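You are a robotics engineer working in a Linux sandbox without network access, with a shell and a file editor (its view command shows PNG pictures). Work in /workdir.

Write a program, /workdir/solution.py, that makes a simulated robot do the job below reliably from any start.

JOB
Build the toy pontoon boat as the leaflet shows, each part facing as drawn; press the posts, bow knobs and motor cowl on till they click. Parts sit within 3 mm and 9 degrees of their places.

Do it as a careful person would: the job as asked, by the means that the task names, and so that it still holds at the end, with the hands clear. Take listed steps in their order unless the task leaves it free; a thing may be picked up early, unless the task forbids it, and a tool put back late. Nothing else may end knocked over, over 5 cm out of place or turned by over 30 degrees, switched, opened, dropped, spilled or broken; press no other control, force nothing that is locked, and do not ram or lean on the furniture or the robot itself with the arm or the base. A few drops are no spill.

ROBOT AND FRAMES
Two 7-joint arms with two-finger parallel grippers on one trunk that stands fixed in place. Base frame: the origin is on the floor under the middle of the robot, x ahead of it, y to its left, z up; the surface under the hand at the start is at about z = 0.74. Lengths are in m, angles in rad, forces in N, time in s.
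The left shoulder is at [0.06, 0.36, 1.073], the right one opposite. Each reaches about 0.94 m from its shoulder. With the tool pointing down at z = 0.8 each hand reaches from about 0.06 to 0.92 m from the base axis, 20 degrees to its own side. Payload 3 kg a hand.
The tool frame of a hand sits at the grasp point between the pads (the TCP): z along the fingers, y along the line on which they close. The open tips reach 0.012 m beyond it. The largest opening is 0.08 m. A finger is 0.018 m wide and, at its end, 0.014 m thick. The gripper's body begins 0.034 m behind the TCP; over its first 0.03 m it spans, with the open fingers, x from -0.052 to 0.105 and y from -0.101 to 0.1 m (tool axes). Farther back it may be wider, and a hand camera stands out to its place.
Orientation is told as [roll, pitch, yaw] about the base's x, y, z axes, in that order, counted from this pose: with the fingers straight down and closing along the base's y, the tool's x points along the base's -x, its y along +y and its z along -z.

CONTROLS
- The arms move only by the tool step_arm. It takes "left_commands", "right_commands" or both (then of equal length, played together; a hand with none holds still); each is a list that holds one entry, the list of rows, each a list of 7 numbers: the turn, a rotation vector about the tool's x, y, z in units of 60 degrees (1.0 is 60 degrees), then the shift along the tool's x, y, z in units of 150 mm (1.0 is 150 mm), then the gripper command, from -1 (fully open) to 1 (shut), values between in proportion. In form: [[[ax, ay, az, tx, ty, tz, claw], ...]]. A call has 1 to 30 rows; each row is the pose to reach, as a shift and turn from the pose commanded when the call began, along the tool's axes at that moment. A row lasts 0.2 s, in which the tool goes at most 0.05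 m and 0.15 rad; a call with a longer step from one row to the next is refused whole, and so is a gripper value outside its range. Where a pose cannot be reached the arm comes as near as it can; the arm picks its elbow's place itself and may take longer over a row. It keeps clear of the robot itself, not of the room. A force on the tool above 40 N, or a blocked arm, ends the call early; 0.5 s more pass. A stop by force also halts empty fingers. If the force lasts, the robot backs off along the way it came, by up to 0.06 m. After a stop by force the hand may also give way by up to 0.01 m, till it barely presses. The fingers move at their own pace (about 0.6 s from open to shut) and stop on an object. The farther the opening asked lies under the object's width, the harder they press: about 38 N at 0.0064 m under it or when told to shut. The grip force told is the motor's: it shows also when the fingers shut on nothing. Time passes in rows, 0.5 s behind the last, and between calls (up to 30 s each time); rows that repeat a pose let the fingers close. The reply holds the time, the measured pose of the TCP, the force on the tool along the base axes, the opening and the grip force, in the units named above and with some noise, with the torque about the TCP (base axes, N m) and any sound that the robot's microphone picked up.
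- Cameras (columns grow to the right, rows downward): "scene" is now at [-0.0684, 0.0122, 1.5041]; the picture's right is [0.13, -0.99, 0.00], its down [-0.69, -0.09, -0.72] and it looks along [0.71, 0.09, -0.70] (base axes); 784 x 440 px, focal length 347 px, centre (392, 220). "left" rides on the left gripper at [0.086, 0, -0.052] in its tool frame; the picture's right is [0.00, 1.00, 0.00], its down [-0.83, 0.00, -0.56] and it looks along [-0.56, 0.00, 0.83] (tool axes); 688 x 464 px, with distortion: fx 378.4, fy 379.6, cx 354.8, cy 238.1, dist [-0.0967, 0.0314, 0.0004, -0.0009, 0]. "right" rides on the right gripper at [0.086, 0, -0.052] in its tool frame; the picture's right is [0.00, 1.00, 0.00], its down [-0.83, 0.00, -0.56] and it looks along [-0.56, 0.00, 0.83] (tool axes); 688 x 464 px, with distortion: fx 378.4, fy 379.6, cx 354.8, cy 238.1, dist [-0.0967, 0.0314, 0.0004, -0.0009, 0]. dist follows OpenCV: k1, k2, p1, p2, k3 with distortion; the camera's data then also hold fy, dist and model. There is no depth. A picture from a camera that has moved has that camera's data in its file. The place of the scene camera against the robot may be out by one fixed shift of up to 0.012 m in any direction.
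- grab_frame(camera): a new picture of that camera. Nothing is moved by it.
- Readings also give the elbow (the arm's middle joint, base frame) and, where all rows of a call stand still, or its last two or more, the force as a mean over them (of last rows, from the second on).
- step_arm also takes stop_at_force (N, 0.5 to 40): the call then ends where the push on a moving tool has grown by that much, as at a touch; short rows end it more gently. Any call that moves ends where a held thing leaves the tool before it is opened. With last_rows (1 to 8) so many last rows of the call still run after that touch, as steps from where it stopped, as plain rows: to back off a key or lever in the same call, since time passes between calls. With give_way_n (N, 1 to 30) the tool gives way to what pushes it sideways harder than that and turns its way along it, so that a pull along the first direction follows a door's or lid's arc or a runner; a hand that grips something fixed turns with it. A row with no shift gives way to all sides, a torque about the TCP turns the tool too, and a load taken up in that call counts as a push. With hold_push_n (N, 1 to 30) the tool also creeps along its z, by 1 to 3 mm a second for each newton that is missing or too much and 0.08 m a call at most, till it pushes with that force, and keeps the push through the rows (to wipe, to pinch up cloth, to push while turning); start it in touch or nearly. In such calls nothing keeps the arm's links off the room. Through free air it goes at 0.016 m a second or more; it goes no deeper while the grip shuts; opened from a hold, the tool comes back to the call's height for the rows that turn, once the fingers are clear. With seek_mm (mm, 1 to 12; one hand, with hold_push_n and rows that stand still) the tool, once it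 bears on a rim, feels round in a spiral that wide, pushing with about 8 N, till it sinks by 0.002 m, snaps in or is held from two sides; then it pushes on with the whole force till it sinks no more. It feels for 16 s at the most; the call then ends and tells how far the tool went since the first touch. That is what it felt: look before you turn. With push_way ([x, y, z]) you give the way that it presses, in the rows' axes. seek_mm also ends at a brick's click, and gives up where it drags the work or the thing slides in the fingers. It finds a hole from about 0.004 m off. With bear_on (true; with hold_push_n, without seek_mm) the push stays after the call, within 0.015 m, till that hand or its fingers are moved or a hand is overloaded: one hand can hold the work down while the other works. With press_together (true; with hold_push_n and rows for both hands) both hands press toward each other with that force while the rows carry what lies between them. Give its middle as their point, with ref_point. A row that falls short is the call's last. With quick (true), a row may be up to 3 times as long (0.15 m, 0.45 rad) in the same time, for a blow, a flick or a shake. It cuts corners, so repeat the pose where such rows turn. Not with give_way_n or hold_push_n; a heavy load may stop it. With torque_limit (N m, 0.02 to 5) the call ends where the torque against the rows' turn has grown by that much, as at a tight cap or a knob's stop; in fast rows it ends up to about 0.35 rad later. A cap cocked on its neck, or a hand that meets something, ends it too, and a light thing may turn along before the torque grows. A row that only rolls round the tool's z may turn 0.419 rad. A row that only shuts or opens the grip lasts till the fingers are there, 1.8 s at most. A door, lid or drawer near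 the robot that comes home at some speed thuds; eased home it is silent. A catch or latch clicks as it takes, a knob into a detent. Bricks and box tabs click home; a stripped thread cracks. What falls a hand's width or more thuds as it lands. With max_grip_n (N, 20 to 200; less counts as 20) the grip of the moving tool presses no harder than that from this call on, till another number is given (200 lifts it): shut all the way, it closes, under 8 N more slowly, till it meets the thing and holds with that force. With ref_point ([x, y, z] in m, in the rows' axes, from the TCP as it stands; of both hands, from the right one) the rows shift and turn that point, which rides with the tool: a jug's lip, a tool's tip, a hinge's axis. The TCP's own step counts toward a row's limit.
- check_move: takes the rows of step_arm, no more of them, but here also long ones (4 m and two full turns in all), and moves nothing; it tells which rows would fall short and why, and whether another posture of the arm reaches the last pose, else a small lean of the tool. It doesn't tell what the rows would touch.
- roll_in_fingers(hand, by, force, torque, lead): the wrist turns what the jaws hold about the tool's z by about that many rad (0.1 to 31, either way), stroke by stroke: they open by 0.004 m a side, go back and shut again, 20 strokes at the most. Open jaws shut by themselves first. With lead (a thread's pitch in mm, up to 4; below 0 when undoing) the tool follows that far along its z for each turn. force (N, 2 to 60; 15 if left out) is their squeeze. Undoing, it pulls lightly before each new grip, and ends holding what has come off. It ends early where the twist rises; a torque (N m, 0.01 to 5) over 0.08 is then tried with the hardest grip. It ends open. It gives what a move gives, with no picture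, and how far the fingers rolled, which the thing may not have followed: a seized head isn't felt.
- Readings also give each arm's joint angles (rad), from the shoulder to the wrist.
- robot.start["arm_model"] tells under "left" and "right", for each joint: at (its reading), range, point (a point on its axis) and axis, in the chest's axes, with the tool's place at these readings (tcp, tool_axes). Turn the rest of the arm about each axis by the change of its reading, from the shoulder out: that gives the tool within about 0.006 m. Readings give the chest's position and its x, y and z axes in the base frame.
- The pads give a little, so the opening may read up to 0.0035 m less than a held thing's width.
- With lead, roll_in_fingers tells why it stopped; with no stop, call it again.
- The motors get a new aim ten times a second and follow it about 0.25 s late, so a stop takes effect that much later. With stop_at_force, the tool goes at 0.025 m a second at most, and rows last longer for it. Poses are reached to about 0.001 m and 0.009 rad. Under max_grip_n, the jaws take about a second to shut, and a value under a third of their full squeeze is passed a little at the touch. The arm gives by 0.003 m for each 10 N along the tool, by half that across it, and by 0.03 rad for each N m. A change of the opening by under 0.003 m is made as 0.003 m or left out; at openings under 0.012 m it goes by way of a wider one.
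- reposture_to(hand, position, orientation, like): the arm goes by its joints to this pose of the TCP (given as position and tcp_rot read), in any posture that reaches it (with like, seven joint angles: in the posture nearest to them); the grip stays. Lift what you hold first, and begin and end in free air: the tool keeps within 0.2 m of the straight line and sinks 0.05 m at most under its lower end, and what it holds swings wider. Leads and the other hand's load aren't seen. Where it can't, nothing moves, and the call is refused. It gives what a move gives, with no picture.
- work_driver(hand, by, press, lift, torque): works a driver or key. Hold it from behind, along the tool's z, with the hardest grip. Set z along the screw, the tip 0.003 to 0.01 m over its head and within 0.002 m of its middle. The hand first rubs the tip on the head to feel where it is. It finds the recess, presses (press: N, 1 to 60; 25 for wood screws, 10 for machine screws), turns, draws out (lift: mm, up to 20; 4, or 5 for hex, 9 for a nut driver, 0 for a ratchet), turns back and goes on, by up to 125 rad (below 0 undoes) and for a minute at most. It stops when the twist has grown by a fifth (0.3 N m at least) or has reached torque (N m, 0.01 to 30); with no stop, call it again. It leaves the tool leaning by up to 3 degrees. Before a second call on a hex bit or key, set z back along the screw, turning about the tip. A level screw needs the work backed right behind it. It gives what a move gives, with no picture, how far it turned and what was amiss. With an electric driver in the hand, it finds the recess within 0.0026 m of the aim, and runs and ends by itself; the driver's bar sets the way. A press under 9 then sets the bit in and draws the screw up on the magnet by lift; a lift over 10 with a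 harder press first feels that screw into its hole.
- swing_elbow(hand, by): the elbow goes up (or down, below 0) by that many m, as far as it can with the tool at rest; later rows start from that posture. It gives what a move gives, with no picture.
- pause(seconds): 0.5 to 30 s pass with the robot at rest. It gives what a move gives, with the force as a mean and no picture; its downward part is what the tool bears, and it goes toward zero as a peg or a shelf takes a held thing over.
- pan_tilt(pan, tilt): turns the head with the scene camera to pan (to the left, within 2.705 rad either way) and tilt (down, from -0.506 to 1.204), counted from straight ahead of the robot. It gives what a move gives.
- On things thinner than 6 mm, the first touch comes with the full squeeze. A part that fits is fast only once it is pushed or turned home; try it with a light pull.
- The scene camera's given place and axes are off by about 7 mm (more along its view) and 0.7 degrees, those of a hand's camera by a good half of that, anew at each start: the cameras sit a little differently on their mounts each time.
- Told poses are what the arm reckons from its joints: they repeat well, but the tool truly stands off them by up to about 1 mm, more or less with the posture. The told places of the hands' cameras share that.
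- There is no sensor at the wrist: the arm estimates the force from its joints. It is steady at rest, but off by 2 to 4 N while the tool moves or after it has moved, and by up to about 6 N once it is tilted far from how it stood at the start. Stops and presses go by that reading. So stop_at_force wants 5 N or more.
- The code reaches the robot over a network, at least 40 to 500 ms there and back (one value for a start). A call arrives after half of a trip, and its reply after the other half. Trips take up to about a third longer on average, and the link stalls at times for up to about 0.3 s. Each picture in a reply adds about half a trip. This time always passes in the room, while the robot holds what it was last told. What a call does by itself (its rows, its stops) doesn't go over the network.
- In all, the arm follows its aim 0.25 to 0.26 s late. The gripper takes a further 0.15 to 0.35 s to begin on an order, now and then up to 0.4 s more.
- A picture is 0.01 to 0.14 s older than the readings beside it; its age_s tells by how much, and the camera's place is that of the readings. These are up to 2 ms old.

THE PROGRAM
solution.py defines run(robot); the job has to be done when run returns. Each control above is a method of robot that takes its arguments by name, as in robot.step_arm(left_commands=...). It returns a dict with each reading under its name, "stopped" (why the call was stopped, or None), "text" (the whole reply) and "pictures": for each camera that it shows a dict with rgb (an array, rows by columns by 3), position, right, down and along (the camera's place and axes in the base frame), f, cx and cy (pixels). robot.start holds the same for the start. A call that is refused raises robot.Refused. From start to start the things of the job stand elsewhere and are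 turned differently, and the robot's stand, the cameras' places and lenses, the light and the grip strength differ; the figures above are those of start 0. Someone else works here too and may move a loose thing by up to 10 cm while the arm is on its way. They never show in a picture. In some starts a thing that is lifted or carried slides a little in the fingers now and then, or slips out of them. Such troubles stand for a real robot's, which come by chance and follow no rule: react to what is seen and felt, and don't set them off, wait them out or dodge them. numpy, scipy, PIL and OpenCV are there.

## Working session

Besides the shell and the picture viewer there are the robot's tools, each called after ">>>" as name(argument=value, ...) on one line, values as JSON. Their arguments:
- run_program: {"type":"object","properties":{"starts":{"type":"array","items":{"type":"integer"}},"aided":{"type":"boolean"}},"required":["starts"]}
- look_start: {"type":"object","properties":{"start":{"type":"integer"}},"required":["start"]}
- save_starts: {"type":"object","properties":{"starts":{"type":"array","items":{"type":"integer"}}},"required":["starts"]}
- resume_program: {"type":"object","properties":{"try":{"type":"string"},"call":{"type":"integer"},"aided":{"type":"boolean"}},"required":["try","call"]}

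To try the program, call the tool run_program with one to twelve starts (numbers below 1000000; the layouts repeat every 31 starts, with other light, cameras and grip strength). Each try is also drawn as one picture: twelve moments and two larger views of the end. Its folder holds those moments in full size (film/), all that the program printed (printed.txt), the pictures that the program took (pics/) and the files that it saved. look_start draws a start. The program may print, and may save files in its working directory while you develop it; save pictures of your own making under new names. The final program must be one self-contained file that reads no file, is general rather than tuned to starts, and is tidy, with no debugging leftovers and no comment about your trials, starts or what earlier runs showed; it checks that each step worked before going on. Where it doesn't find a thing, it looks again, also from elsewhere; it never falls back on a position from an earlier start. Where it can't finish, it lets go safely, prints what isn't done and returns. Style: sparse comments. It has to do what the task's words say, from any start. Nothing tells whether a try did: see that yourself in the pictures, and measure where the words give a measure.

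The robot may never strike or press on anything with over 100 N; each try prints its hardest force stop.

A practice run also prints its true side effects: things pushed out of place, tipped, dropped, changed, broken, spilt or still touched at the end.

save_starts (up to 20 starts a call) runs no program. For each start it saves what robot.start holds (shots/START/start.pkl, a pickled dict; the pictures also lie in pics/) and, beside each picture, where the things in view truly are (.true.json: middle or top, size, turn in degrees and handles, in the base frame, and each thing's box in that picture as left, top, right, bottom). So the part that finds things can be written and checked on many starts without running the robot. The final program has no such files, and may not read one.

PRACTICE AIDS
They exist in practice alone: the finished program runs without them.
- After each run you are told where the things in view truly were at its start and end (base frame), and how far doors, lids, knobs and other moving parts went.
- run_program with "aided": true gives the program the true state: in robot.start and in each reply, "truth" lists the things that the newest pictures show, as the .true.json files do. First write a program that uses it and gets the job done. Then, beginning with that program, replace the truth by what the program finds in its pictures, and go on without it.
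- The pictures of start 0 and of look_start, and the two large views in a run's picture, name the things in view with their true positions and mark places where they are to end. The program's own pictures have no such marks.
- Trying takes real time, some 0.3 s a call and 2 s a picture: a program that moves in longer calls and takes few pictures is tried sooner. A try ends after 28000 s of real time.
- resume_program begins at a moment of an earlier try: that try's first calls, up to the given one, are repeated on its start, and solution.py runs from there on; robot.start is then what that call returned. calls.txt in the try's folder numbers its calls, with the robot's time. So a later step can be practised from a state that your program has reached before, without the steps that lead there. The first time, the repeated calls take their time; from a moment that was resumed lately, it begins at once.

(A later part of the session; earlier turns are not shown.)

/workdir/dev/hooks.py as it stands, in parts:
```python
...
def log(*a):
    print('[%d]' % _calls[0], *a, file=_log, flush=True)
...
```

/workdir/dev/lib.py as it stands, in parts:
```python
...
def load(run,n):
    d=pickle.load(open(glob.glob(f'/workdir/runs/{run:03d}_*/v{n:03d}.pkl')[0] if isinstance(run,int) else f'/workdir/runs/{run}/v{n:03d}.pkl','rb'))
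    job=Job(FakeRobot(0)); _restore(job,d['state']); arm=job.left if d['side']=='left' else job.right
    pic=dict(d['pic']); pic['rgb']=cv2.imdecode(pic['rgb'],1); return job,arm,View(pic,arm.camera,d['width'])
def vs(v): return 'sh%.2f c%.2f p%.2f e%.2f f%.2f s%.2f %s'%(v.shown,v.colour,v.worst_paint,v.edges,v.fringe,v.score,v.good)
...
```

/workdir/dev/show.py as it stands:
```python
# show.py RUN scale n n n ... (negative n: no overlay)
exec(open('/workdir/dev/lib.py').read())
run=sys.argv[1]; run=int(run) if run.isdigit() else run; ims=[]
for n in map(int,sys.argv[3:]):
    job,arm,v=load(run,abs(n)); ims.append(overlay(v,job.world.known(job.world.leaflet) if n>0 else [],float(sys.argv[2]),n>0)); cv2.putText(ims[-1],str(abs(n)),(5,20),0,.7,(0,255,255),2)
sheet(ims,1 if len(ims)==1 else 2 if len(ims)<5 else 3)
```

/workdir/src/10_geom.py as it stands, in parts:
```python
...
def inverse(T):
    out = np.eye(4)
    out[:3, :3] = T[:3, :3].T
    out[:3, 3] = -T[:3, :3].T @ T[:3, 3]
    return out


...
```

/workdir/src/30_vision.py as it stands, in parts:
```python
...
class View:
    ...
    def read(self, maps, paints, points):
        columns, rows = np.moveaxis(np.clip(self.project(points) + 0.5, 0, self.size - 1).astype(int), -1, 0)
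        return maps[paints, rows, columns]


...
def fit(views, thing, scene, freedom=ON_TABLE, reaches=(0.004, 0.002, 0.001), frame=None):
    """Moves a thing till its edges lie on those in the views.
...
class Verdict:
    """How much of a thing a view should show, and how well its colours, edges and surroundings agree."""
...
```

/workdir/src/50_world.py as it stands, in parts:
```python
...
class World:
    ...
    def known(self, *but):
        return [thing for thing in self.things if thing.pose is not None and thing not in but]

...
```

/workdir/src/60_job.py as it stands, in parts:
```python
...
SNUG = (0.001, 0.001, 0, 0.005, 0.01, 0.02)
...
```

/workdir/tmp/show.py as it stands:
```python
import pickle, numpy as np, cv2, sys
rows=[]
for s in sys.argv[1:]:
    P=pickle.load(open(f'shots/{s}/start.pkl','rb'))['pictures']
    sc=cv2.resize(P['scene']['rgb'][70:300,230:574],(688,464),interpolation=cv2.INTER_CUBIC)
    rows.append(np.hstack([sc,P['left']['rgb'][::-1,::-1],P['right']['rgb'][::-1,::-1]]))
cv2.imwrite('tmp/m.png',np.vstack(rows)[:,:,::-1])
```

```bash
cd /workdir && grep -v "  seat \|picked True\|as muc \[\]$" runs/014_start0/log.txt | sed -n 1,400p | grep -n "TROUBLE\|BAD" -B3 -A3 | cut -c1-170 | head -90
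```

```text
44-[78]    in hand moved [-0.06 -0.02 -0.  ] [0.06 0.04 0.05] sh0.47 c0.64 p0.42 e0.95 f0.81
45-[80]    down to 0.1 [2.3 0.7 6.6]
46-[84] view 24 left [720.5 263.1 858.5] q [ 0.01  0.63  0.15  1.74 -0.12  0.78  0.13] w 56.3 cpu 31
47:[84]    check [-0.02 -0.07  0.64] [-0.1   0.08  0.08] sh0.61 c0.87 p0.36 e0.95 f0.38 BAD
48-[84] STEP 1 red edged plank
49-[84] pick red edged plank left at [766. 623. 740.] yaw 7 cost 0.00 lean 0 open 65 grip [ 0.  0. 15.] to [695. 315. 785.] -5
50-[86] view 25 left [765.8 622.6 844.1] q [-0.38  0.92  0.03  1.24 -0.03  0.98 -0.23] w 65.3 cpu 32
--
186-[351] view 88 left [ 718.8 -121.9  848.4] q [ 0.3   1.2   0.62  0.92 -0.59  1.01 -0.23] w 42.2 cpu 76
187-[354] view 89 left [ 719.4 -121.4  793.4] q [ 0.33  1.3   0.59  0.88 -0.59  0.94 -0.23] w 42.2 cpu 76
188-[360] view 90 left [606.2 224.2 844.6] q [-0.26  0.43  0.46  2.26 -0.57  0.37  0.58] w 25.9 cpu 76
189:[360] TROUBLE the helm chair has shifted in the fingers
190-[365] STEP 8 helm chair
191-[365] HUNT helm chair
192-[367] view 91 left [609.4 455.3 917.5] q [-0.83  0.3   0.67  2.18 -0.28  0.74  0.02] w 80.0 cpu 79
--
227-[448] view 108 left [539.8 105.  872.3] q [-0.47  0.52  0.96  2.21 -0.66  0.73  0.16] w 46.1 cpu 93
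228-[451] view 109 left [541.1 105.1 818.2] q [-0.36  0.63  0.81  2.18 -0.79  0.65  0.21] w 46.1 cpu 94
229-[457] view 110 left [530.7 281.7 834.6] q [-1.11  0.74  1.2   2.39 -1.1   0.79 -2.06] w 28.5 cpu 94
230:[457] TROUBLE the outboard has shifted in the fingers
231-[462] STEP 10 outboard
232-[462] HUNT outboard
233-[464] view 111 left [545.1 464.  922.9] q [-1.32  0.17  1.1   2.4  -0.24  0.68 -0.04] w 79.7 cpu 97
--
279-[546] view 131 left [ 639.4 -125.5  844.8] q [-2.02 -1.07  2.47  1.19  0.66  1.09 -0.11] w 46.7 cpu 108
280-[549] view 132 left [ 642.4 -124.9  789.4] q [-2.04 -1.17  2.49  1.14  0.7   1.04 -0.12] w 46.7 cpu 109
281-[556] view 133 left [531.1 281.2 853.2] q [-1.8  -0.49  2.04  2.42  0.77  0.64 -0.46] w 30.1 cpu 109
282:[556] TROUBLE the motor cowl has shifted in the fingers
283-[558]     step_arm stopped in row 14 (left hand): the force on the tool passed its limit  []
284-[561] STEP 13 motor cowl
285-[561] HUNT motor cowl
--
290-[568] view 136 left [545.3 459.1 789.8] q [-2.16 -0.89  2.06  2.29  1.25  0.81  0.04] w 47.0 cpu 111
291-[574] view 137 left [529.6 280.9 852.1] q [-1.63 -0.75  1.87  2.39  1.08  0.84  0.4 ] w 29.4 cpu 112
292-[574]    in hand moved [ 1.9   0.01 -0.  ] [ 0.05  0.22 -0.  ] sh0.96 c0.76 p0.76 e0.59 f0.92
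293:[574] TROUBLE the boat is not in sight
294-[579] STEP 13 motor cowl
295-[579] HUNT hull
296-[581] view 138 left [ 683.1  267.4 1070.5] q [-1.95 -0.61  1.85  1.72  0.62  1.29 -0.23] w 79.4 cpu 113
--
316-[608] view 146 left [663.7 139.2 902.1] q [-2.18 -0.6   2.47  1.83  0.47  0.88 -2.14] w 29.1 cpu 119
317-[611] view 147 left [661.9 138.3 848.2] q [-2.18 -0.71  2.48  1.83  0.58  0.81 -2.2 ] w 29.1 cpu 120
318-[617] view 148 left [575.1 218.7 890.2] q [-2.1  -0.33  2.38  2.27  0.38  0.66 -3.23] w 13.1 cpu 120
319:[617] TROUBLE the post has shifted in the fingers
320-[622] STEP 14 post
321-[622] HUNT post
322-[624] view 149 left [539.  109.6 931.9] q [-1.38 -0.67  1.79  2.18  0.83  0.97 -0.08] w 80.0 cpu 121
```

```bash
cd /workdir && timeout 120 python3 dev/show.py 14 1 90 110 133 137 148 -90
```

```text
(no output)
```

View /workdir/tmp/m.png

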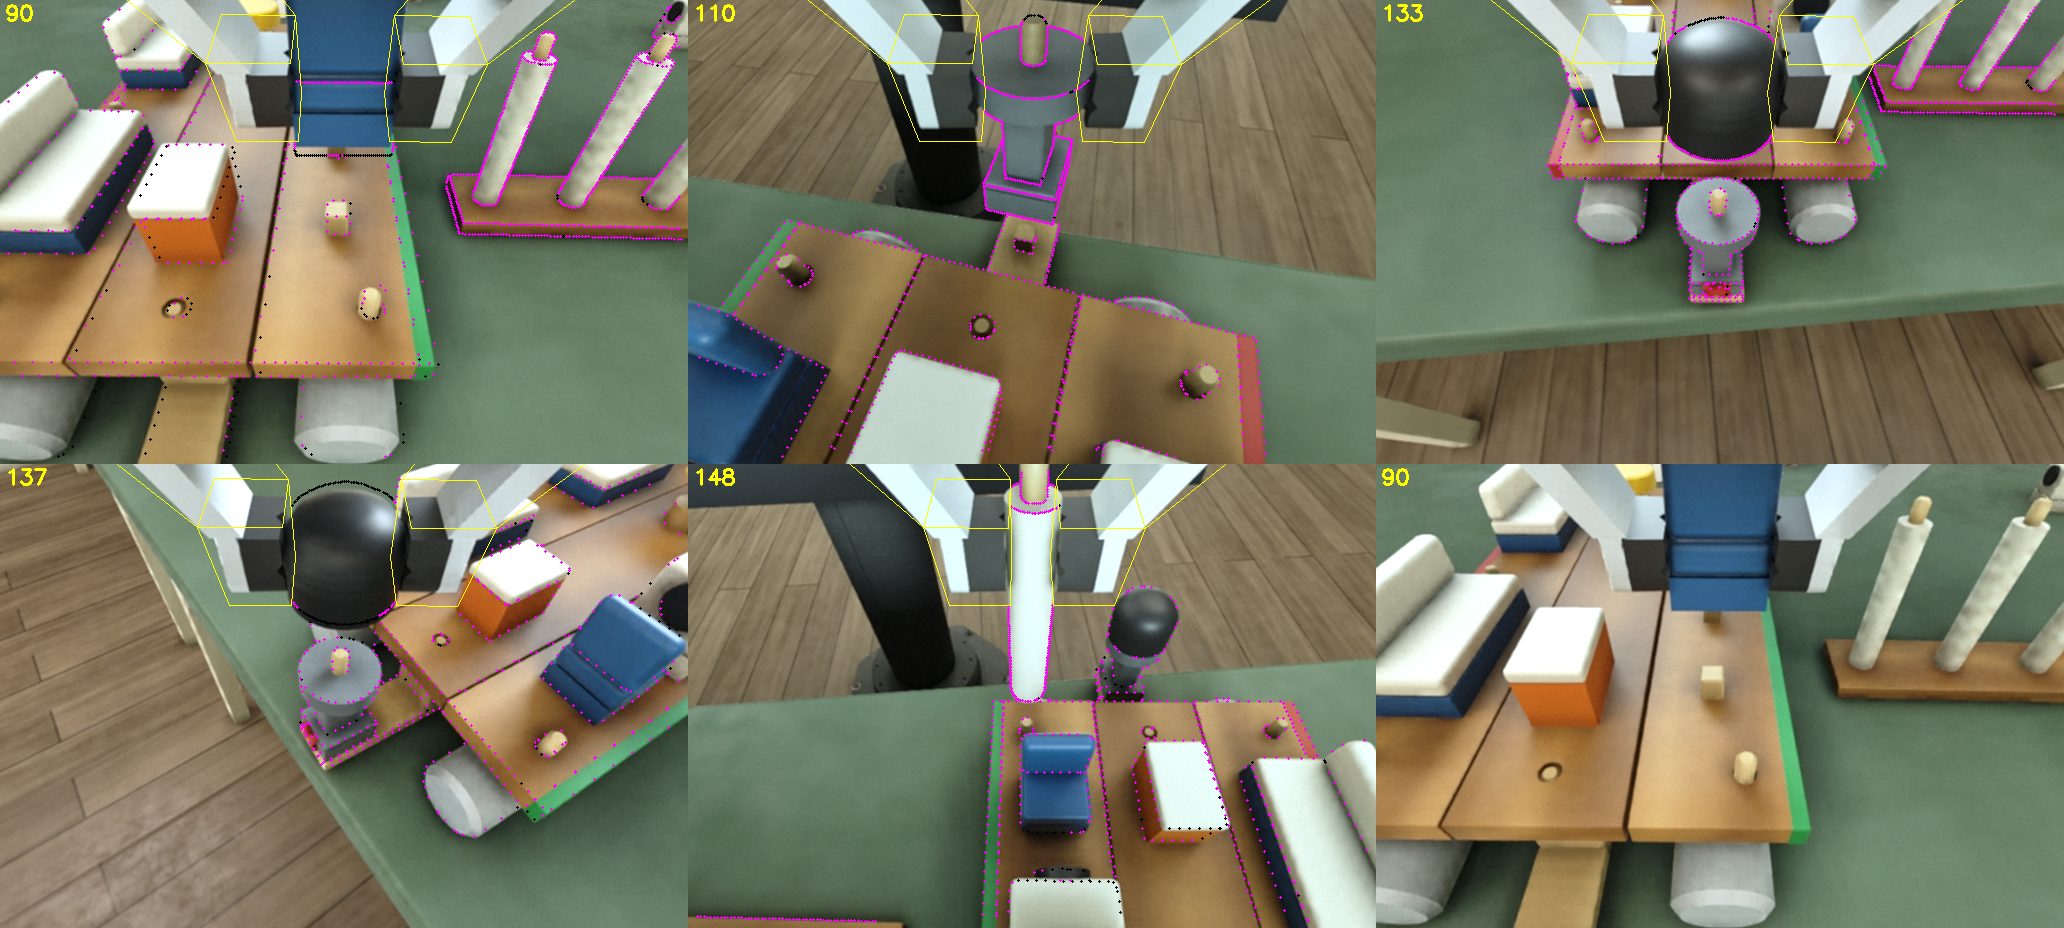

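```bash
cd /workdir && cat > dev/t_fa.py <<'E'
exec(open('/workdir/dev/lib.py').read())
for n in (90,110,133,137,148):
    job,arm,v=load(14,n); t=arm.held; w=job.world
    sc=w.known(t); e=t.pose
    print(n,t.kind.name,'table rgb',np.exp(np.median(np.log(v.rgb.reshape(-1,3)),0)))
    print('  before',vs(Verdict(v,t,sc)))
    fit([v],t,sc,SNUG,frame=v.tool); print('  snug',vs(Verdict(v,t,sc)),(inverse(v.tool)@t.pose-inverse(v.tool)@e)[:3,3]*1e3)
    print('  boat',vs(Verdict(v,w.boat,w.known(w.boat))))
    hu=v.tones[::4,::4].reshape(-1,3)
E
timeout 120 python3 dev/t_fa.py
```

```text
90 helm chair table rgb [1.15  1.042 1.025]
  before sh0.84 c0.87 p0.87 e0.24 f0.39 s1.31 False
  snug sh0.79 c0.93 p0.93 e0.93 f0.27 s2.00 False [-3.313  0.168  0.002]
  boat sh0.59 c0.61 p0.49 e0.61 f0.59 s1.51 False
110 outboard table rgb [1.132 0.899 0.866]
  before sh0.99 c0.72 p0.66 e0.76 f0.11 s1.54 False
  snug sh0.99 c0.74 p0.68 e0.80 f0.12 s1.61 False [-0.296  0.057 -0.   ]
  boat sh0.20 c0.89 p0.69 e0.91 f0.77 s2.18 True
133 motor cowl table rgb [1.03  0.899 0.87 ]
  before sh0.98 c0.68 p0.69 e0.72 f0.30 s1.55 False
  snug sh0.98 c0.68 p0.69 e0.79 f0.25 s1.60 False [ 0.269  0.212 -0.   ]
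  boat sh0.23 c0.79 p0.57 e0.73 f0.74 s1.88 True
137 motor cowl table rgb [1.242 0.968 0.97 ]
  before sh0.96 c0.75 p0.75 e0.05 f0.65 s1.13 False
  snug sh0.96 c0.76 p0.76 e0.59 f0.92 s1.81 True [ 1.954 -0.    -0.   ]
  boat sh0.50 c0.65 p0.48 e0.57 f0.54 s1.49 False
148 post table rgb [1.176 0.963 0.937]
  before sh0.90 c0.58 p0.51 e0.94 f0.21 s1.63 False
  snug sh0.90 c0.60 p0.51 e0.98 f0.27 s1.71 False [ 0.515  0.095 -0.   ]
  boat sh0.41 c0.74 p0.64 e0.69 f0.60 s1.74 False
```

```bash
cd /workdir && sed -n 554,562p runs/014_start0/calls.txt | cut -c1-300; cat runs/014_start0/printed.txt | tail -5; grep "view" runs/014_start0/log.txt | awk 'NR>118 && NR<150' | cut -c1-120
```

```text
554 1101.5 s step_arm
555 1102.6 s step_arm
556 1102.9 s grab_frame
557 1107.1 s step_arm
558 1110.8 s step_arm
559 1112.0 s step_arm
560 1113.2 s step_arm
561 1114.4 s step_arm
562 1116.4 s step_arm
[494] view 119 left [799.4 199.6 840.6] q [-0.22  1.09  0.7   1.19 -0.7   1.1   0.42] w 13.4 cpu 102
[496] view 120 left [798.2 197.7 840.9] q [-0.28  1.04  0.73  1.32 -0.78  0.96  0.5 ] w 13.4 cpu 103
[498] view 121 left [797.4 198.5 815.4] q [-0.27  1.08  0.7   1.31 -0.79  0.92  0.49] w 13.4 cpu 103
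[505] view 122 left [798.3 198.5 858.4] q [-0.27  1.    0.71  1.33 -0.73  0.97  0.48] w 21.8 cpu 104
[507] view 123 left [ 573.1 -127.1  843.2] q [ 0.19  0.95  0.75  1.5  -0.72  0.99  1.15] w 30.7 cpu 105
[510] view 124 left [ 575.  -128.7  789.7] q [ 0.22  1.04  0.7   1.45 -0.77  0.93  1.16] w 30.7 cpu 105
[517] view 125 left [808.2 315.4 839.9] q [-0.4   1.06  0.71  1.24 -0.7   1.08  0.28] w 14.1 cpu 105
[519] view 126 left [809.5 314.4 812.8] q [-0.38  1.11  0.68  1.22 -0.71  1.04  0.28] w 13.8 cpu 106
[526] view 127 left [809.1 314.8 856.5] q [-0.39  1.03  0.69  1.24 -0.65  1.09  0.27] w 21.8 cpu 106
[529] view 128 right [ 792.4 -216.8  846.7] q [ 0.47  0.93 -0.39  1.29  0.37  0.99 -0.07] w 46.7 cpu 107
[532] view 129 right [ 792.  -218.4  789.9] q [ 0.44  1.03 -0.36  1.26  0.38  0.91 -0.07] w 46.7 cpu 108
[538] view 130 right [ 639.5 -126.1  820. ] q [ 0.88  0.67 -0.52  1.9   0.5   0.69  0.58] w 29.8 cpu 108
[546] view 131 left [ 639.4 -125.5  844.8] q [-2.02 -1.07  2.47  1.19  0.66  1.09 -0.11] w 46.7 cpu 108
[549] view 132 left [ 642.4 -124.9  789.4] q [-2.04 -1.17  2.49  1.14  0.7   1.04 -0.12] w 46.7 cpu 109
[556] view 133 left [531.1 281.2 853.2] q [-1.8  -0.49  2.04  2.42  0.77  0.64 -0.46] w 30.1 cpu 109
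[563] view 134 left [545.2 458.8 909.9] q [-1.95 -0.57  1.76  2.36  0.8   0.84 -0.75] w 80.0 cpu 110
[565] view 135 left [546.  459.9 843.7] q [-2.06 -0.81  1.91  2.32  1.11  0.87  0.12] w 47.0 cpu 111
[568] view 136 left [545.3 459.1 789.8] q [-2.16 -0.89  2.06  2.29  1.25  0.81  0.04] w 47.0 cpu 111
[574] view 137 left [529.6 280.9 852.1] q [-1.63 -0.75  1.87  2.39  1.08  0.84  0.4 ] w 29.4 cpu 112
[581] view 138 left [ 683.1  267.4 1070.5] q [-1.95 -0.61  1.85  1.72  0.62  1.29 -0.23] w 79.4 cpu 113
[583] view 139 left [ 684.1  266.8 1071.7] q [-1.9  -0.88  1.63  1.68  0.89  1.46  1.37] w 79.4 cpu 115
[585] view 140 left [543.2 460.  910.4] q [-1.98 -0.48  1.79  2.37  0.69  0.79 -0.68] w 79.4 cpu 117
[587] view 141 left [545.3 462.1 844. ] q [-2.12 -0.7   1.97  2.34  1.02  0.78 -0.1 ] w 46.4 cpu 117
[590] view 142 left [545.1 461.8 789.1] q [-2.24 -0.8   2.14  2.29  1.15  0.73 -0.18] w 46.4 cpu 118
[596] view 143 left [529.1 280.5 851.8] q [-1.67 -0.66  1.92  2.4   0.98  0.76  0.2 ] w 29.8 cpu 118
[598] view 144 left [529.3 280.7 825.8] q [-1.74 -0.7   2.01  2.39  1.05  0.72  0.15] w 29.8 cpu 119
[605] view 145 left [528.8 280.7 881.1] q [-1.57 -0.63  1.8   2.42  0.92  0.78  0.23] w 38.1 cpu 119
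[608] view 146 left [663.7 139.2 902.1] q [-2.18 -0.6   2.47  1.83  0.47  0.88 -2.14] w 29.1 cpu 119
[611] view 147 left [661.9 138.3 848.2] q [-2.18 -0.71  2.48  1.83  0.58  0.81 -2.2 ] w 29.1 cpu 120
[617] view 148 left [575.1 218.7 890.2] q [-2.1  -0.33  2.38  2.27  0.38  0.66 -3.23] w 13.1 cpu 120
[624] view 149 left [539.  109.6 931.9] q [-1.38 -0.67  1.79  2.18  0.83  0.97 -0.08] w 80.0 cpu 121
```

```bash
cd /workdir && python3 -c "
import pickle,numpy as np
np.set_printoptions(precision=3,suppress=True)
s=pickle.load(open('shots/0/start.pkl','rb'))
m=s['arm_model']['left']
for k,v in m.items(): print(k,np.array(v).tolist())
print(s.keys())
"
```

```text
at [-0.00017, -0.09809, 0.05969, 2.21814, 0.00663, 1.01962, 0.05463]
range [[-2.86234, 2.86234], [-1.72788, 1.72788], [-2.86234, 2.86234], [0.10472, 3.03687], [-2.86234, 2.86234], [-0.57596, 3.12414], [-3.64774, 2.07694]]
point [[0.06, 0.36, 0.0], [0.06, 0.36, 0.0], [0.029, 0.36, 0.3145], [0.111, 0.3551, 0.3225], [0.481, 0.3339, 0.1924], [0.481, 0.3339, 0.1924], [0.569, 0.329, 0.0855]]
axis [[0.0, 0.0, -1.0], [-0.0002, 1.0, 0.0], [0.098, 0.0, -0.9952], [0.0592, 0.9982, 0.0058], [-0.8515, 0.0474, 0.5222], [0.0557, 0.9985, 0.0002], [-0.0017, -0.0001, 1.0]]
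slides [False, False, False, False, False, False, False]
tcp [0.5692, 0.329, -0.0145]
tool_axes [[-1.0, 0.001, -0.0017], [0.001, 1.0, 0.0001], [0.0017, 0.0001, -1.0]]
dict_keys(['stopped', 'text', 'time', 'left_position', 'left_tcp_rot', 'left_ft_force', 'left_wrist_torque', 'left_width', 'left_grasp_force', 'left_joint angles', 'left_elbow', 'right_position', 'right_tcp_rot', 'right_ft_force', 'right_wrist_torque', 'right_width', 'right_grasp_force', 'right_joint angles', 'right_elbow', 'chest position', 'chest axes', 'head pan, tilt', 'pictures', 'arm_model'])
```

```bash
cd /workdir && grep -h "step_arm" runs/01[1-4]_start0/log.txt | cut -c1-170 | head -40; grep -h "pressed\|down to" runs/014_start0/log.txt
```

```text
[1]     step_arm None ["right joints allow a turn about the tool's z of: [2.443, -3.142]"]
[2]     step_arm None ["left joints allow a turn about the tool's z of: [4.189, -1.396]"]
[4]     step_arm None ["left joints allow a turn about the tool's z of: [3.316, -2.269]"]
[6]     step_arm None ["left joints allow a turn about the tool's z of: [4.712, -1.222]"]
[8]     step_arm None ["left joints allow a turn about the tool's z of: [5.76, -0.698]"]
[10]     step_arm None ["left joints allow a turn about the tool's z of: [4.189, -2.618]"]
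[12]     step_arm None ["left joints allow a turn about the tool's z of: [2.793, -3.665]"]
[14]     step_arm None ["left joints allow a turn about the tool's z of: [1.222, -5.585]"]
[16]     step_arm None ["left joints allow a turn about the tool's z of: [2.967, -2.618]"]
[17]     step_arm None ["left joints allow a turn about the tool's z of: [3.142, -2.618]"]
[18]     step_arm None ["right joints allow a turn about the tool's z of: [1.396, -4.363]"]
[20]     step_arm None ["right joints allow a turn about the tool's z of: [1.745, -4.014]"]
[22]     step_arm None ["right joints allow a turn about the tool's z of: [1.047, -5.585]"]
[24]     step_arm None ["right joints allow a turn about the tool's z of: [2.443, -4.189]"]
[26]     step_arm None ["right joints allow a turn about the tool's z of: [4.014, -2.618]"]
[28]     step_arm None ["right joints allow a turn about the tool's z of: [5.411, -1.222]"]
[30]     step_arm None ["right joints allow a turn about the tool's z of: [2.793, -2.793]"]
[31]     step_arm None ["right joints allow a turn about the tool's z of: [2.618, -3.142]"]
[32]     step_arm None ["left joints allow a turn about the tool's z of: [4.712, -2.269]"]
[34]     step_arm None ["left joints allow a turn about the tool's z of: [4.712, -2.269]"]
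[35]     step_arm None ["left joints allow a turn about the tool's z of: [4.712, -2.269]"]
[37]     step_arm None ["left joints allow a turn about the tool's z of: [4.712, -2.269]"]
[38]     step_arm None ["left joints allow a turn about the tool's z of: [4.712, -2.269]"]
[39]     step_arm None ["left joints allow a turn about the tool's z of: [4.712, -2.269]"]
[40]     step_arm None ["left joints allow a turn about the tool's z of: [4.712, -2.269]"]
[41]     step_arm None ["left joints allow a turn about the tool's z of: [4.712, -2.269]"]
[42]     step_arm None ["left joints allow a turn about the tool's z of: [5.061, -1.571]"]
[44]     step_arm None ["left joints allow a turn about the tool's z of: [5.061, -1.571]"]
[45]     step_arm None ["left joints allow a turn about the tool's z of: [5.061, -1.571]"]
[46]     step_arm None ["left joints allow a turn about the tool's z of: [5.061, -1.571]"]
[47]     step_arm None ["left joints allow a turn about the tool's z of: [5.061, -1.571]"]
[48]     step_arm None ["left joints allow a turn about the tool's z of: [5.061, -1.571]"]
[49]     step_arm None ["left joints allow a turn about the tool's z of: [2.793, -4.014]"]
[50]     step_arm None ["left joints allow a turn about the tool's z of: [1.047, -5.061]"]
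[52]     step_arm None ["left joints allow a turn about the tool's z of: [1.047, -5.061]"]
[53]     step_arm None ["left joints allow a turn about the tool's z of: [1.047, -5.061]"]
[55]     step_arm None ["left joints allow a turn about the tool's z of: [1.047, -5.061]"]
[56]     step_arm None ["left joints allow a turn about the tool's z of: [1.047, -5.061]"]
[57]     step_arm None ["left joints allow a turn about the tool's z of: [1.047, -5.061]"]
[58]     step_arm None ["left joints allow a turn about the tool's z of: [1.047, -5.061]"]
[80]    down to 0.1 [2.3 0.7 6.6]
[99]    down to -0.8 [ 0.3  0.5 -0.5]
[118]    down to 10.0 [ 2.5  2.  -0.4]
[124]    down to 10.5 [ 0.  -1.1 -1.9]
[130]    down to 11.0 [3.3 0.8 0.2]
[136]    down to 11.6 [2.1 0.9 0. ]
[142]    down to 11.1 [ 1.1  1.3 -1.8]
[148]    down to -0.8 [ 2.5 -1.4  3.2]
[202]    down to 0.7 [ 0.8 -1.6  1.9]
[239]    down to 0.5 [-0.7 -0.6  6.8]
[259]    down to 11.9 [ 2.   0.  -2.7]
[267]    down to 1.2 [ 2.2 -0.2 -0.4]
[306]    down to 0.1 [-3.2  1.   8.2]
[345]    down to 0.2 [2.8 1.  1.4]
[382]    down to 0.4 [ 1.7  0.4 -0.5]
[422]    down to 1.9 [ 3.3  0.6 -1.8]
[479]    down to 1.0 [ 2.  -1.5 -0.3]
[500]    down to 0.5 [-0.6  0.   6.4]
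[501]    pressed to -0.8 [-3.9  0.3 19.1]
[521]    down to 0.8 [ 2.6 -1.6  8.2]
[522]    pressed to -1.1 [-0.2 -0.2 22.2]
[600]    down to 1.1 [ 1.1 -0.1 -2.7]
[601]    pressed to -1.9 [ 1.8 -1.7  1.1]
[639]    down to 2.0 [ 1.3 -1.1 -1.4]
[640]    pressed to 0.9 [ 0.8 -1.8  1.1]
[659]    down to 1.7 [ 0.7  0.9 -1.8]
[660]    pressed to 0.4 [ 1.2  2.4 -0.2]
[679]    down to 1.5 [-0.7  0.9  7.4]
[680]    pressed to -0.1 [-4.6  2.5 23.6]
[701]    down to 0.1 [ 1.1  1.  -3.1]
[702]    pressed to 0.2 [1.1 0.4 2.2]
[742]    down to -0.0 [ 3.  -0.3 -1.8]
```

```bash
cd /workdir && grep -h "step_arm" runs/014_start0/log.txt | cut -c1-170 | head -60; sed -n '/\[479\]/,/\[526\]/p' runs/014_start0/log.txt | cut -c1-140
```

```text
[99]     step_arm stopped in row 19 (left hand): the force on the tool changed by as muc []
[118]     step_arm stopped in row 11 (left hand): the force on the tool changed by as muc []
[124]     step_arm stopped in row 10 (left hand): the force on the tool changed by as muc []
[130]     step_arm stopped in row 10 (left hand): the force on the tool changed by as muc []
[136]     step_arm stopped in row 10 (left hand): the force on the tool changed by as muc []
[142]     step_arm stopped in row 11 (left hand): the force on the tool changed by as muc []
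[202]     step_arm stopped in row 17 (left hand): the force on the tool changed by as muc []
[259]     step_arm stopped in row 6 (left hand): the force on the tool changed by as much []
[267]     step_arm stopped in row 16 (left hand): the force on the tool changed by as muc []
[285]     step_arm stopped in row 14 (right hand): the force on the tool changed by as mu []
[345]     step_arm stopped in row 16 (left hand): the force on the tool changed by as muc []
[362]     step_arm stopped in row 14 (left hand): the force on the tool changed by as muc []
[382]     step_arm stopped in row 16 (left hand): the force on the tool changed by as muc []
[422]     step_arm stopped in row 16 (left hand): the force on the tool changed by as muc []
[459]     step_arm stopped in row 15 (left hand): the force on the tool changed by as muc []
[479]     step_arm stopped in row 16 (left hand): the force on the tool changed by as muc []
[501]     step_arm  ['heard: snap']
[558]     step_arm stopped in row 14 (left hand): the force on the tool passed its limit  []
[576]     step_arm stopped in row 14 (left hand): the force on the tool changed by as muc []
[600]     step_arm stopped in row 17 (left hand): the force on the tool changed by as muc []
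[601]     step_arm stopped in row 15 (left hand): the force on the tool changed by as muc ['heard: snap']
[619]     step_arm stopped in row 15 (left hand): the force on the tool changed by as muc []
[639]     step_arm stopped in row 15 (left hand): the force on the tool changed by as muc []
[640]     step_arm stopped in row 13 (left hand): the force on the tool changed by as muc ['heard: snap']
[659]     step_arm stopped in row 16 (left hand): the force on the tool changed by as muc []
[660]     step_arm stopped in row 14 (left hand): the force on the tool changed by as muc ['heard: snap']
[680]     step_arm  ['heard: snap']
[701]     step_arm stopped in row 17 (left hand): the force on the tool changed by as muc ['heard: snap']
[702]     step_arm stopped in row 15 (left hand): the force on the tool changed by as muc []
[720]     step_arm stopped in row 14 (right hand): the force on the tool changed by as mu []
[742]     step_arm stopped in row 16 (left hand): the force on the tool changed by as muc []
[479]     step_arm stopped in row 16 (left hand): the force on the tool changed by as muc []
[479]    down to 1.0 [ 2.  -1.5 -0.3]
[483] view 116 left [530.9 280.3 865.5] q [-0.95  0.37  1.06  2.44 -0.61  0.6   0.52] w 36.5 cpu 101
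[483]    seat [529.78 280.99 752.  ] -5.16 local [-0.08 -0.14] sh0.31 c0.56 p0.40 e0.83 f0.73
[483]    check [-0.67  0.22  0.86] [-0.23 -0.23  0.26] sh1.00 c0.92 p0.87 e0.83 f0.76
[483] STEP 11 green bow knob
[483] pick green bow knob left at [559. -68. 740.] yaw 2 cost 0.03 lean 0 open 31 grip [ 0.  0. 14.] to [799. 198. 787.] -5
[485] view 117 left [559.1 -67.6 844.6] q [ 0.01  0.83  0.81  1.74 -0.75  0.9   1.19] w 30.7 cpu 102
[488] view 118 left [559.2 -69.3 789.4] q [ 0.07  0.93  0.72  1.71 -0.8   0.82  1.22] w 30.7 cpu 102
[492]    picked True w 13.8 [ 2.3 -1.3 -1.5]
[494] view 119 left [799.4 199.6 840.6] q [-0.22  1.09  0.7   1.19 -0.7   1.1   0.42] w 13.4 cpu 102
[494]    in hand moved [-0.64  0.2   1.99] [-0.01  5.67 -0.  ] sh0.84 c1.00 p1.00 e0.92 f1.00
[494]    seat [799.05 199.   786.8 ] -5.27 local [-0.21  0.12] sh0.30 c0.96 p0.67 e0.88 f1.00
[496] view 120 left [798.2 197.7 840.9] q [-0.28  1.04  0.73  1.32 -0.78  0.96  0.5 ] w 13.4 cpu 103
[496]    in hand moved [-0.25  0.17  0.  ] [ 0.01 -0.01 -0.  ] sh0.83 c0.99 p0.99 e0.79 f0.91
[496]    seat [798.55 198.49 786.8 ] -5.42 local [-0.5  -0.07] sh0.27 c0.97 p0.79 e0.91 f0.98
[498] view 121 left [797.4 198.5 815.4] q [-0.27  1.08  0.7   1.31 -0.79  0.92  0.49] w 13.4 cpu 103
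[498]    in hand moved [ 0.14 -0.27 -0.  ] [ 0. -0. -0.] sh0.77 c0.93 p0.93 e0.92 f0.70
[498]    seat [798.87 198.37 786.8 ] -5.42 local [-0.46 -0.28] sh0.21 c0.98 p0.81 e0.90 f1.00
[500]    down to 0.5 [-0.6  0.   6.4]
[501]     step_arm  ['heard: snap']
[501]    pressed to -0.8 [-3.9  0.3 19.1]
[505] view 122 left [798.3 198.5 858.4] q [-0.27  1.    0.71  1.33 -0.73  0.97  0.48] w 21.8 cpu 104
[505]    seat [799.37 198.77 786.8 ] -5.32 local [-0.35  0.02] sh0.30 c0.92 p0.46 e0.83 f0.59
[505]    check [-0.26 -0.26  1.03] [0.   0.51 0.  ] sh0.91 c0.89 p0.90 e0.92 f0.96
[505] STEP 12 red bow knob
[505] pick red bow knob left at [ 574. -128.  740.] yaw 1 cost 0.03 lean 0 open 31 grip [ 0.  0. 14.] to [811. 314. 787.] -5
[507] view 123 left [ 573.1 -127.1  843.2] q [ 0.19  0.95  0.75  1.5  -0.72  0.99  1.15] w 30.7 cpu 105
[510] view 124 left [ 575.  -128.7  789.7] q [ 0.22  1.04  0.7   1.45 -0.77  0.93  1.16] w 30.7 cpu 105
[514]    picked True w 14.1 [ 0.4 -0.8 -1.4]
[517] view 125 left [808.2 315.4 839.9] q [-0.4   1.06  0.71  1.24 -0.7   1.08  0.28] w 14.1 cpu 105
[517]    in hand moved [-0.26  0.06 -0.  ] [-0.    0.13 -0.  ] sh0.89 c1.00 p1.00 e0.73 f1.00
[517]    seat [809.55 314.33 786.8 ] -5.19 local [-0.55  0.14] sh0.31 c0.97 p0.78 e0.88 f1.00
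[519] view 126 left [809.5 314.4 812.8] q [-0.38  1.11  0.68  1.22 -0.71  1.04  0.28] w 13.8 cpu 106
[519]    in hand moved [-0.78 -0.24 -0.  ] [ 0.02  0.08 -0.  ] sh0.80 c0.99 p0.99 e0.79 f0.71
[519]    seat [809.51 314.21 786.8 ] -5.03 local [-0.68  0.16] sh0.23 c0.97 p0.77 e0.87 f0.55
[521]    down to 0.8 [ 2.6 -1.6  8.2]
[522]    pressed to -1.1 [-0.2 -0.2 22.2]
[526] view 127 left [809.1 314.8 856.5] q [-0.39  1.03  0.69  1.24 -0.65  1.09  0.27] w 21.8 cpu 106
```

```bash
cd /workdir && sed -n '/STEP 1 /,/STEP 3 /p' runs/014_start0/log.txt | cut -c1-140; timeout 120 python3 dev/show.py 14 1.5 32 33 35 39
```

```text
[84] STEP 1 red edged plank
[84] pick red edged plank left at [766. 623. 740.] yaw 7 cost 0.00 lean 0 open 65 grip [ 0.  0. 15.] to [695. 315. 785.] -5
[86] view 25 left [765.8 622.6 844.1] q [-0.38  0.92  0.03  1.24 -0.03  0.98 -0.23] w 65.3 cpu 32
[89] view 26 left [766.  623.6 789.6] q [-0.38  1.02  0.03  1.22 -0.03  0.9  -0.22] w 65.3 cpu 32
[93]    picked True w 48.3 [ 1.   1.2 -2.6]
[95] view 27 left [694.7 315.4 840.2] q [-0.05  0.58  0.13  1.88 -0.12  0.69  0.07] w 48.3 cpu 32
[95]    in hand moved [ 0.75  0.17 -0.  ] [-0.02  0.14  0.07] sh0.51 c0.63 p0.57 e0.97 f0.97
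[95]    seat [695.1 315.5 778. ] -5.16 local [-0.04 -0.02] sh0.25 c0.96 p0.68 e0.95 f0.92
[97] view 28 left [696.4 315.4 814.2] q [-0.05  0.64  0.13  1.87 -0.12  0.64  0.06] w 48.3 cpu 33
[97]    in hand moved [-0.01  0.   -0.  ] [-0.01  0.02  0.  ] sh0.51 c0.67 p0.62 e0.97 f1.00
[97]    seat [695.14 315.25 778.  ] -5.22 local [-0.28 -0.08] sh0.23 c0.94 p0.94 e0.96 f1.00
[99]     step_arm stopped in row 19 (left hand): the force on the tool changed by as muc []
[99]    down to -0.8 [ 0.3  0.5 -0.5]
[103] view 29 left [695.8 315.1 869.7] q [-0.05  0.53  0.14  1.88 -0.11  0.74  0.05] w 56.3 cpu 33
[103]    seat [694.98 315.35 778.  ] -5.12 local [-0.04 -0.02] sh0.42 c0.94 p0.53 e0.93 f0.96
[103]    check [0.02 0.3  0.84] [ 0.19  0.18 -0.03] sh0.66 c0.86 p0.64 e0.95 f0.92
[103] STEP 2 green edged plank
[103] pick green edged plank left at [732. 483. 740.] yaw 2 cost 0.00 lean 0 open 65 grip [30.  0. 15.] to [686. 216. 785.] -5
[105] view 30 left [762.5 483.4 844.2] q [-0.23  0.78  0.07  1.51 -0.06  0.85 -0.11] w 65.3 cpu 34
[108] view 31 left [762.  484.  789.8] q [-0.22  0.88  0.06  1.48 -0.07  0.79 -0.1 ] w 65.3 cpu 34
[112]    picked True w 48.3 [ 1.  -0.4 -2.6]
[114] view 32 left [716.9 212.9 841.1] q [ 0.12  0.67  0.12  1.71 -0.11  0.76  0.2 ] w 48.3 cpu 34
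[114]    in hand moved [-0.11 -0.02  0.  ] [0.29 0.17 0.35] sh0.47 c0.74 p0.67 e0.98 f0.98
[114]    seat [686.87 216.26 778.  ] -5.01 local [-0.11  0.01] sh0.29 c0.82 p0.76 e0.86 f0.93
[116] view 33 left [716.8 213.7 814.4] q [ 0.12  0.72  0.11  1.71 -0.12  0.71  0.21] w 48.3 cpu 35
[116]    in hand moved [ 0.02 -0.   -0.  ] [0.16 0.08 0.05] sh0.47 c0.78 p0.72 e0.98 f1.00
[116]    seat [687.86 215.8  778.  ] -4.70 local [0. 0.] sh0.25 c0.66 p0.66 e0.94 f1.00
[118]     step_arm stopped in row 11 (left hand): the force on the tool changed by as muc []
[118]    down to 10.0 [ 2.5  2.  -0.4]
[120] view 34 left [717.5 213.4 841.1] q [ 0.12  0.67  0.11  1.71 -0.11  0.76  0.22] w 48.3 cpu 35
[120]    in hand moved [0.02 0.07 0.  ] [ 0.18 -0.08 -0.09] sh0.47 c0.74 p0.67 e0.97 f0.95
[120]    seat [687.77 215.7  778.  ] -4.89 local [-0.21 -0.03] sh0.29 c0.83 p0.70 e0.90 f1.00
[122] view 35 left [717.8 213.6 814.2] q [ 0.13  0.73  0.1   1.7  -0.12  0.72  0.22] w 48.3 cpu 35
[122]    in hand moved [-0.   -0.01 -0.  ] [0.07 0.   0.03] sh0.47 c0.78 p0.73 e0.98 f1.00
[122]    seat [688.83 215.82 778.  ] -4.58 local [0. 0.] sh0.25 c0.68 p0.68 e0.94 f1.00
[124]     step_arm stopped in row 10 (left hand): the force on the tool changed by as muc []
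[124]    down to 10.5 [ 0.  -1.1 -1.9]
[126] view 36 left [718.5 213.5 840.8] q [ 0.13  0.68  0.1   1.7  -0.12  0.77  0.23] w 48.3 cpu 36
[126]    in hand moved [-0.04  0.05  0.  ] [ 0.1  -0.2  -0.09] sh0.47 c0.74 p0.67 e0.97 f0.96
[126]    seat [687.67 215.44 778.  ] -4.88 local [-0.19 -0.12] sh0.30 c0.86 p0.80 e0.93 f0.94
[128] view 37 left [717.4 213.1 813.9] q [ 0.13  0.73  0.11  1.7  -0.12  0.73  0.21] w 48.3 cpu 36
[128]    in hand moved [ 0.03 -0.02 -0.  ] [0.04 0.06 0.04] sh0.47 c0.79 p0.74 e0.98 f1.00
[128]    seat [688.67 215.54 778.  ] -4.64 local [0. 0.] sh0.25 c0.67 p0.67 e0.95 f0.97
[130]     step_arm stopped in row 10 (left hand): the force on the tool changed by as muc []
[130]    down to 11.0 [3.3 0.8 0.2]
[132] view 38 left [718.2 213.1 841. ] q [ 0.13  0.68  0.1   1.7  -0.11  0.77  0.22] w 48.3 cpu 37
[132]    in hand moved [-0.06  0.04  0.  ] [ 0.12  0.08 -0.07] sh0.47 c0.75 p0.68 e0.98 f0.96
[132]    seat [688.17 215.92 778.  ] -4.87 local [-0.08 -0.11] sh0.30 c0.84 p0.73 e0.87 f0.93
[134] view 39 left [718.2 212.8 814.1] q [ 0.14  0.73  0.1   1.7  -0.12  0.72  0.22] w 48.3 cpu 37
[134]    in hand moved [ 0.02 -0.02 -0.  ] [0.03 0.05 0.06] sh0.47 c0.79 p0.73 e0.98 f1.00
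[134]    seat [689.09 215.5  778.  ] -4.56 local [ 0.03 -0.1 ] sh0.25 c0.69 p0.68 e0.93 f1.00
[136]     step_arm stopped in row 10 (left hand): the force on the tool changed by as muc []
[136]    down to 11.6 [2.1 0.9 0. ]
[138] view 40 left [718.5 214.1 840. ] q [ 0.13  0.68  0.1   1.71 -0.11  0.76  0.22] w 48.3 cpu 37
[138]    in hand moved [-0.03  0.03 -0.  ] [ 0.07 -0.14 -0.07] sh0.47 c0.75 p0.68 e0.98 f0.90
[138]    seat [688.07 215.59 778.  ] -4.82 local [-0.19 -0.09] sh0.30 c0.85 p0.78 e0.92 f0.93
[140] view 41 left [717.8 212.7 813.9] q [ 0.14  0.73  0.09  1.69 -0.12  0.73  0.22] w 48.3 cpu 38
[140]    in hand moved [ 0.02 -0.01 -0.  ] [0.03 0.07 0.04] sh0.47 c0.79 p0.74 e0.98 f1.00
[140]    seat [689.05 215.57 778.  ] -4.56 local [0. 0.] sh0.25 c0.69 p0.68 e0.95 f1.00
[142]     step_arm stopped in row 11 (left hand): the force on the tool changed by as muc []
[142]    down to 11.1 [ 1.1  1.3 -1.8]
[144] view 42 left [718.5 214.1 840.6] q [ 0.14  0.68  0.1   1.7  -0.11  0.77  0.22] w 48.3 cpu 38
[144]    in hand moved [-0.02  0.04 -0.  ] [ 0.04 -0.16 -0.08] sh0.47 c0.75 p0.68 e0.98 f0.94
[144]    seat [688.37 216.34 778.  ] -4.95 local [-0.15 -0.02] sh0.30 c0.84 p0.84 e0.85 f1.00
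[146] view 43 left [717.8 213.3 814. ] q [ 0.14  0.73  0.09  1.69 -0.12  0.73  0.22] w 48.3 cpu 38
[146]    in hand moved [ 0.02 -0.02 -0.  ] [0.02 0.07 0.05] sh0.47 c0.80 p0.74 e0.98 f1.00
[146]    seat [689.01 215.51 778.  ] -4.63 local [ 0.02 -0.09] sh0.25 c0.68 p0.67 e0.94 f1.00
[148]    down to -0.8 [ 2.5 -1.4  3.2]
[152] view 44 left [715.9 212.9 866.2] q [ 0.14  0.62  0.1   1.72 -0.11  0.8   0.22] w 56.3 cpu 39
[152]    seat [687.51 216.   778.  ] -4.89 local [-0.5  -0.32] sh0.45 c0.91 p0.50 e0.87 f0.95
[152]    check [-0.21 -0.13  0.68] [-0.1   0.09  0.07] sh0.56 c0.96 p0.59 e0.97 f0.92
[152] STEP 3 cooler
```

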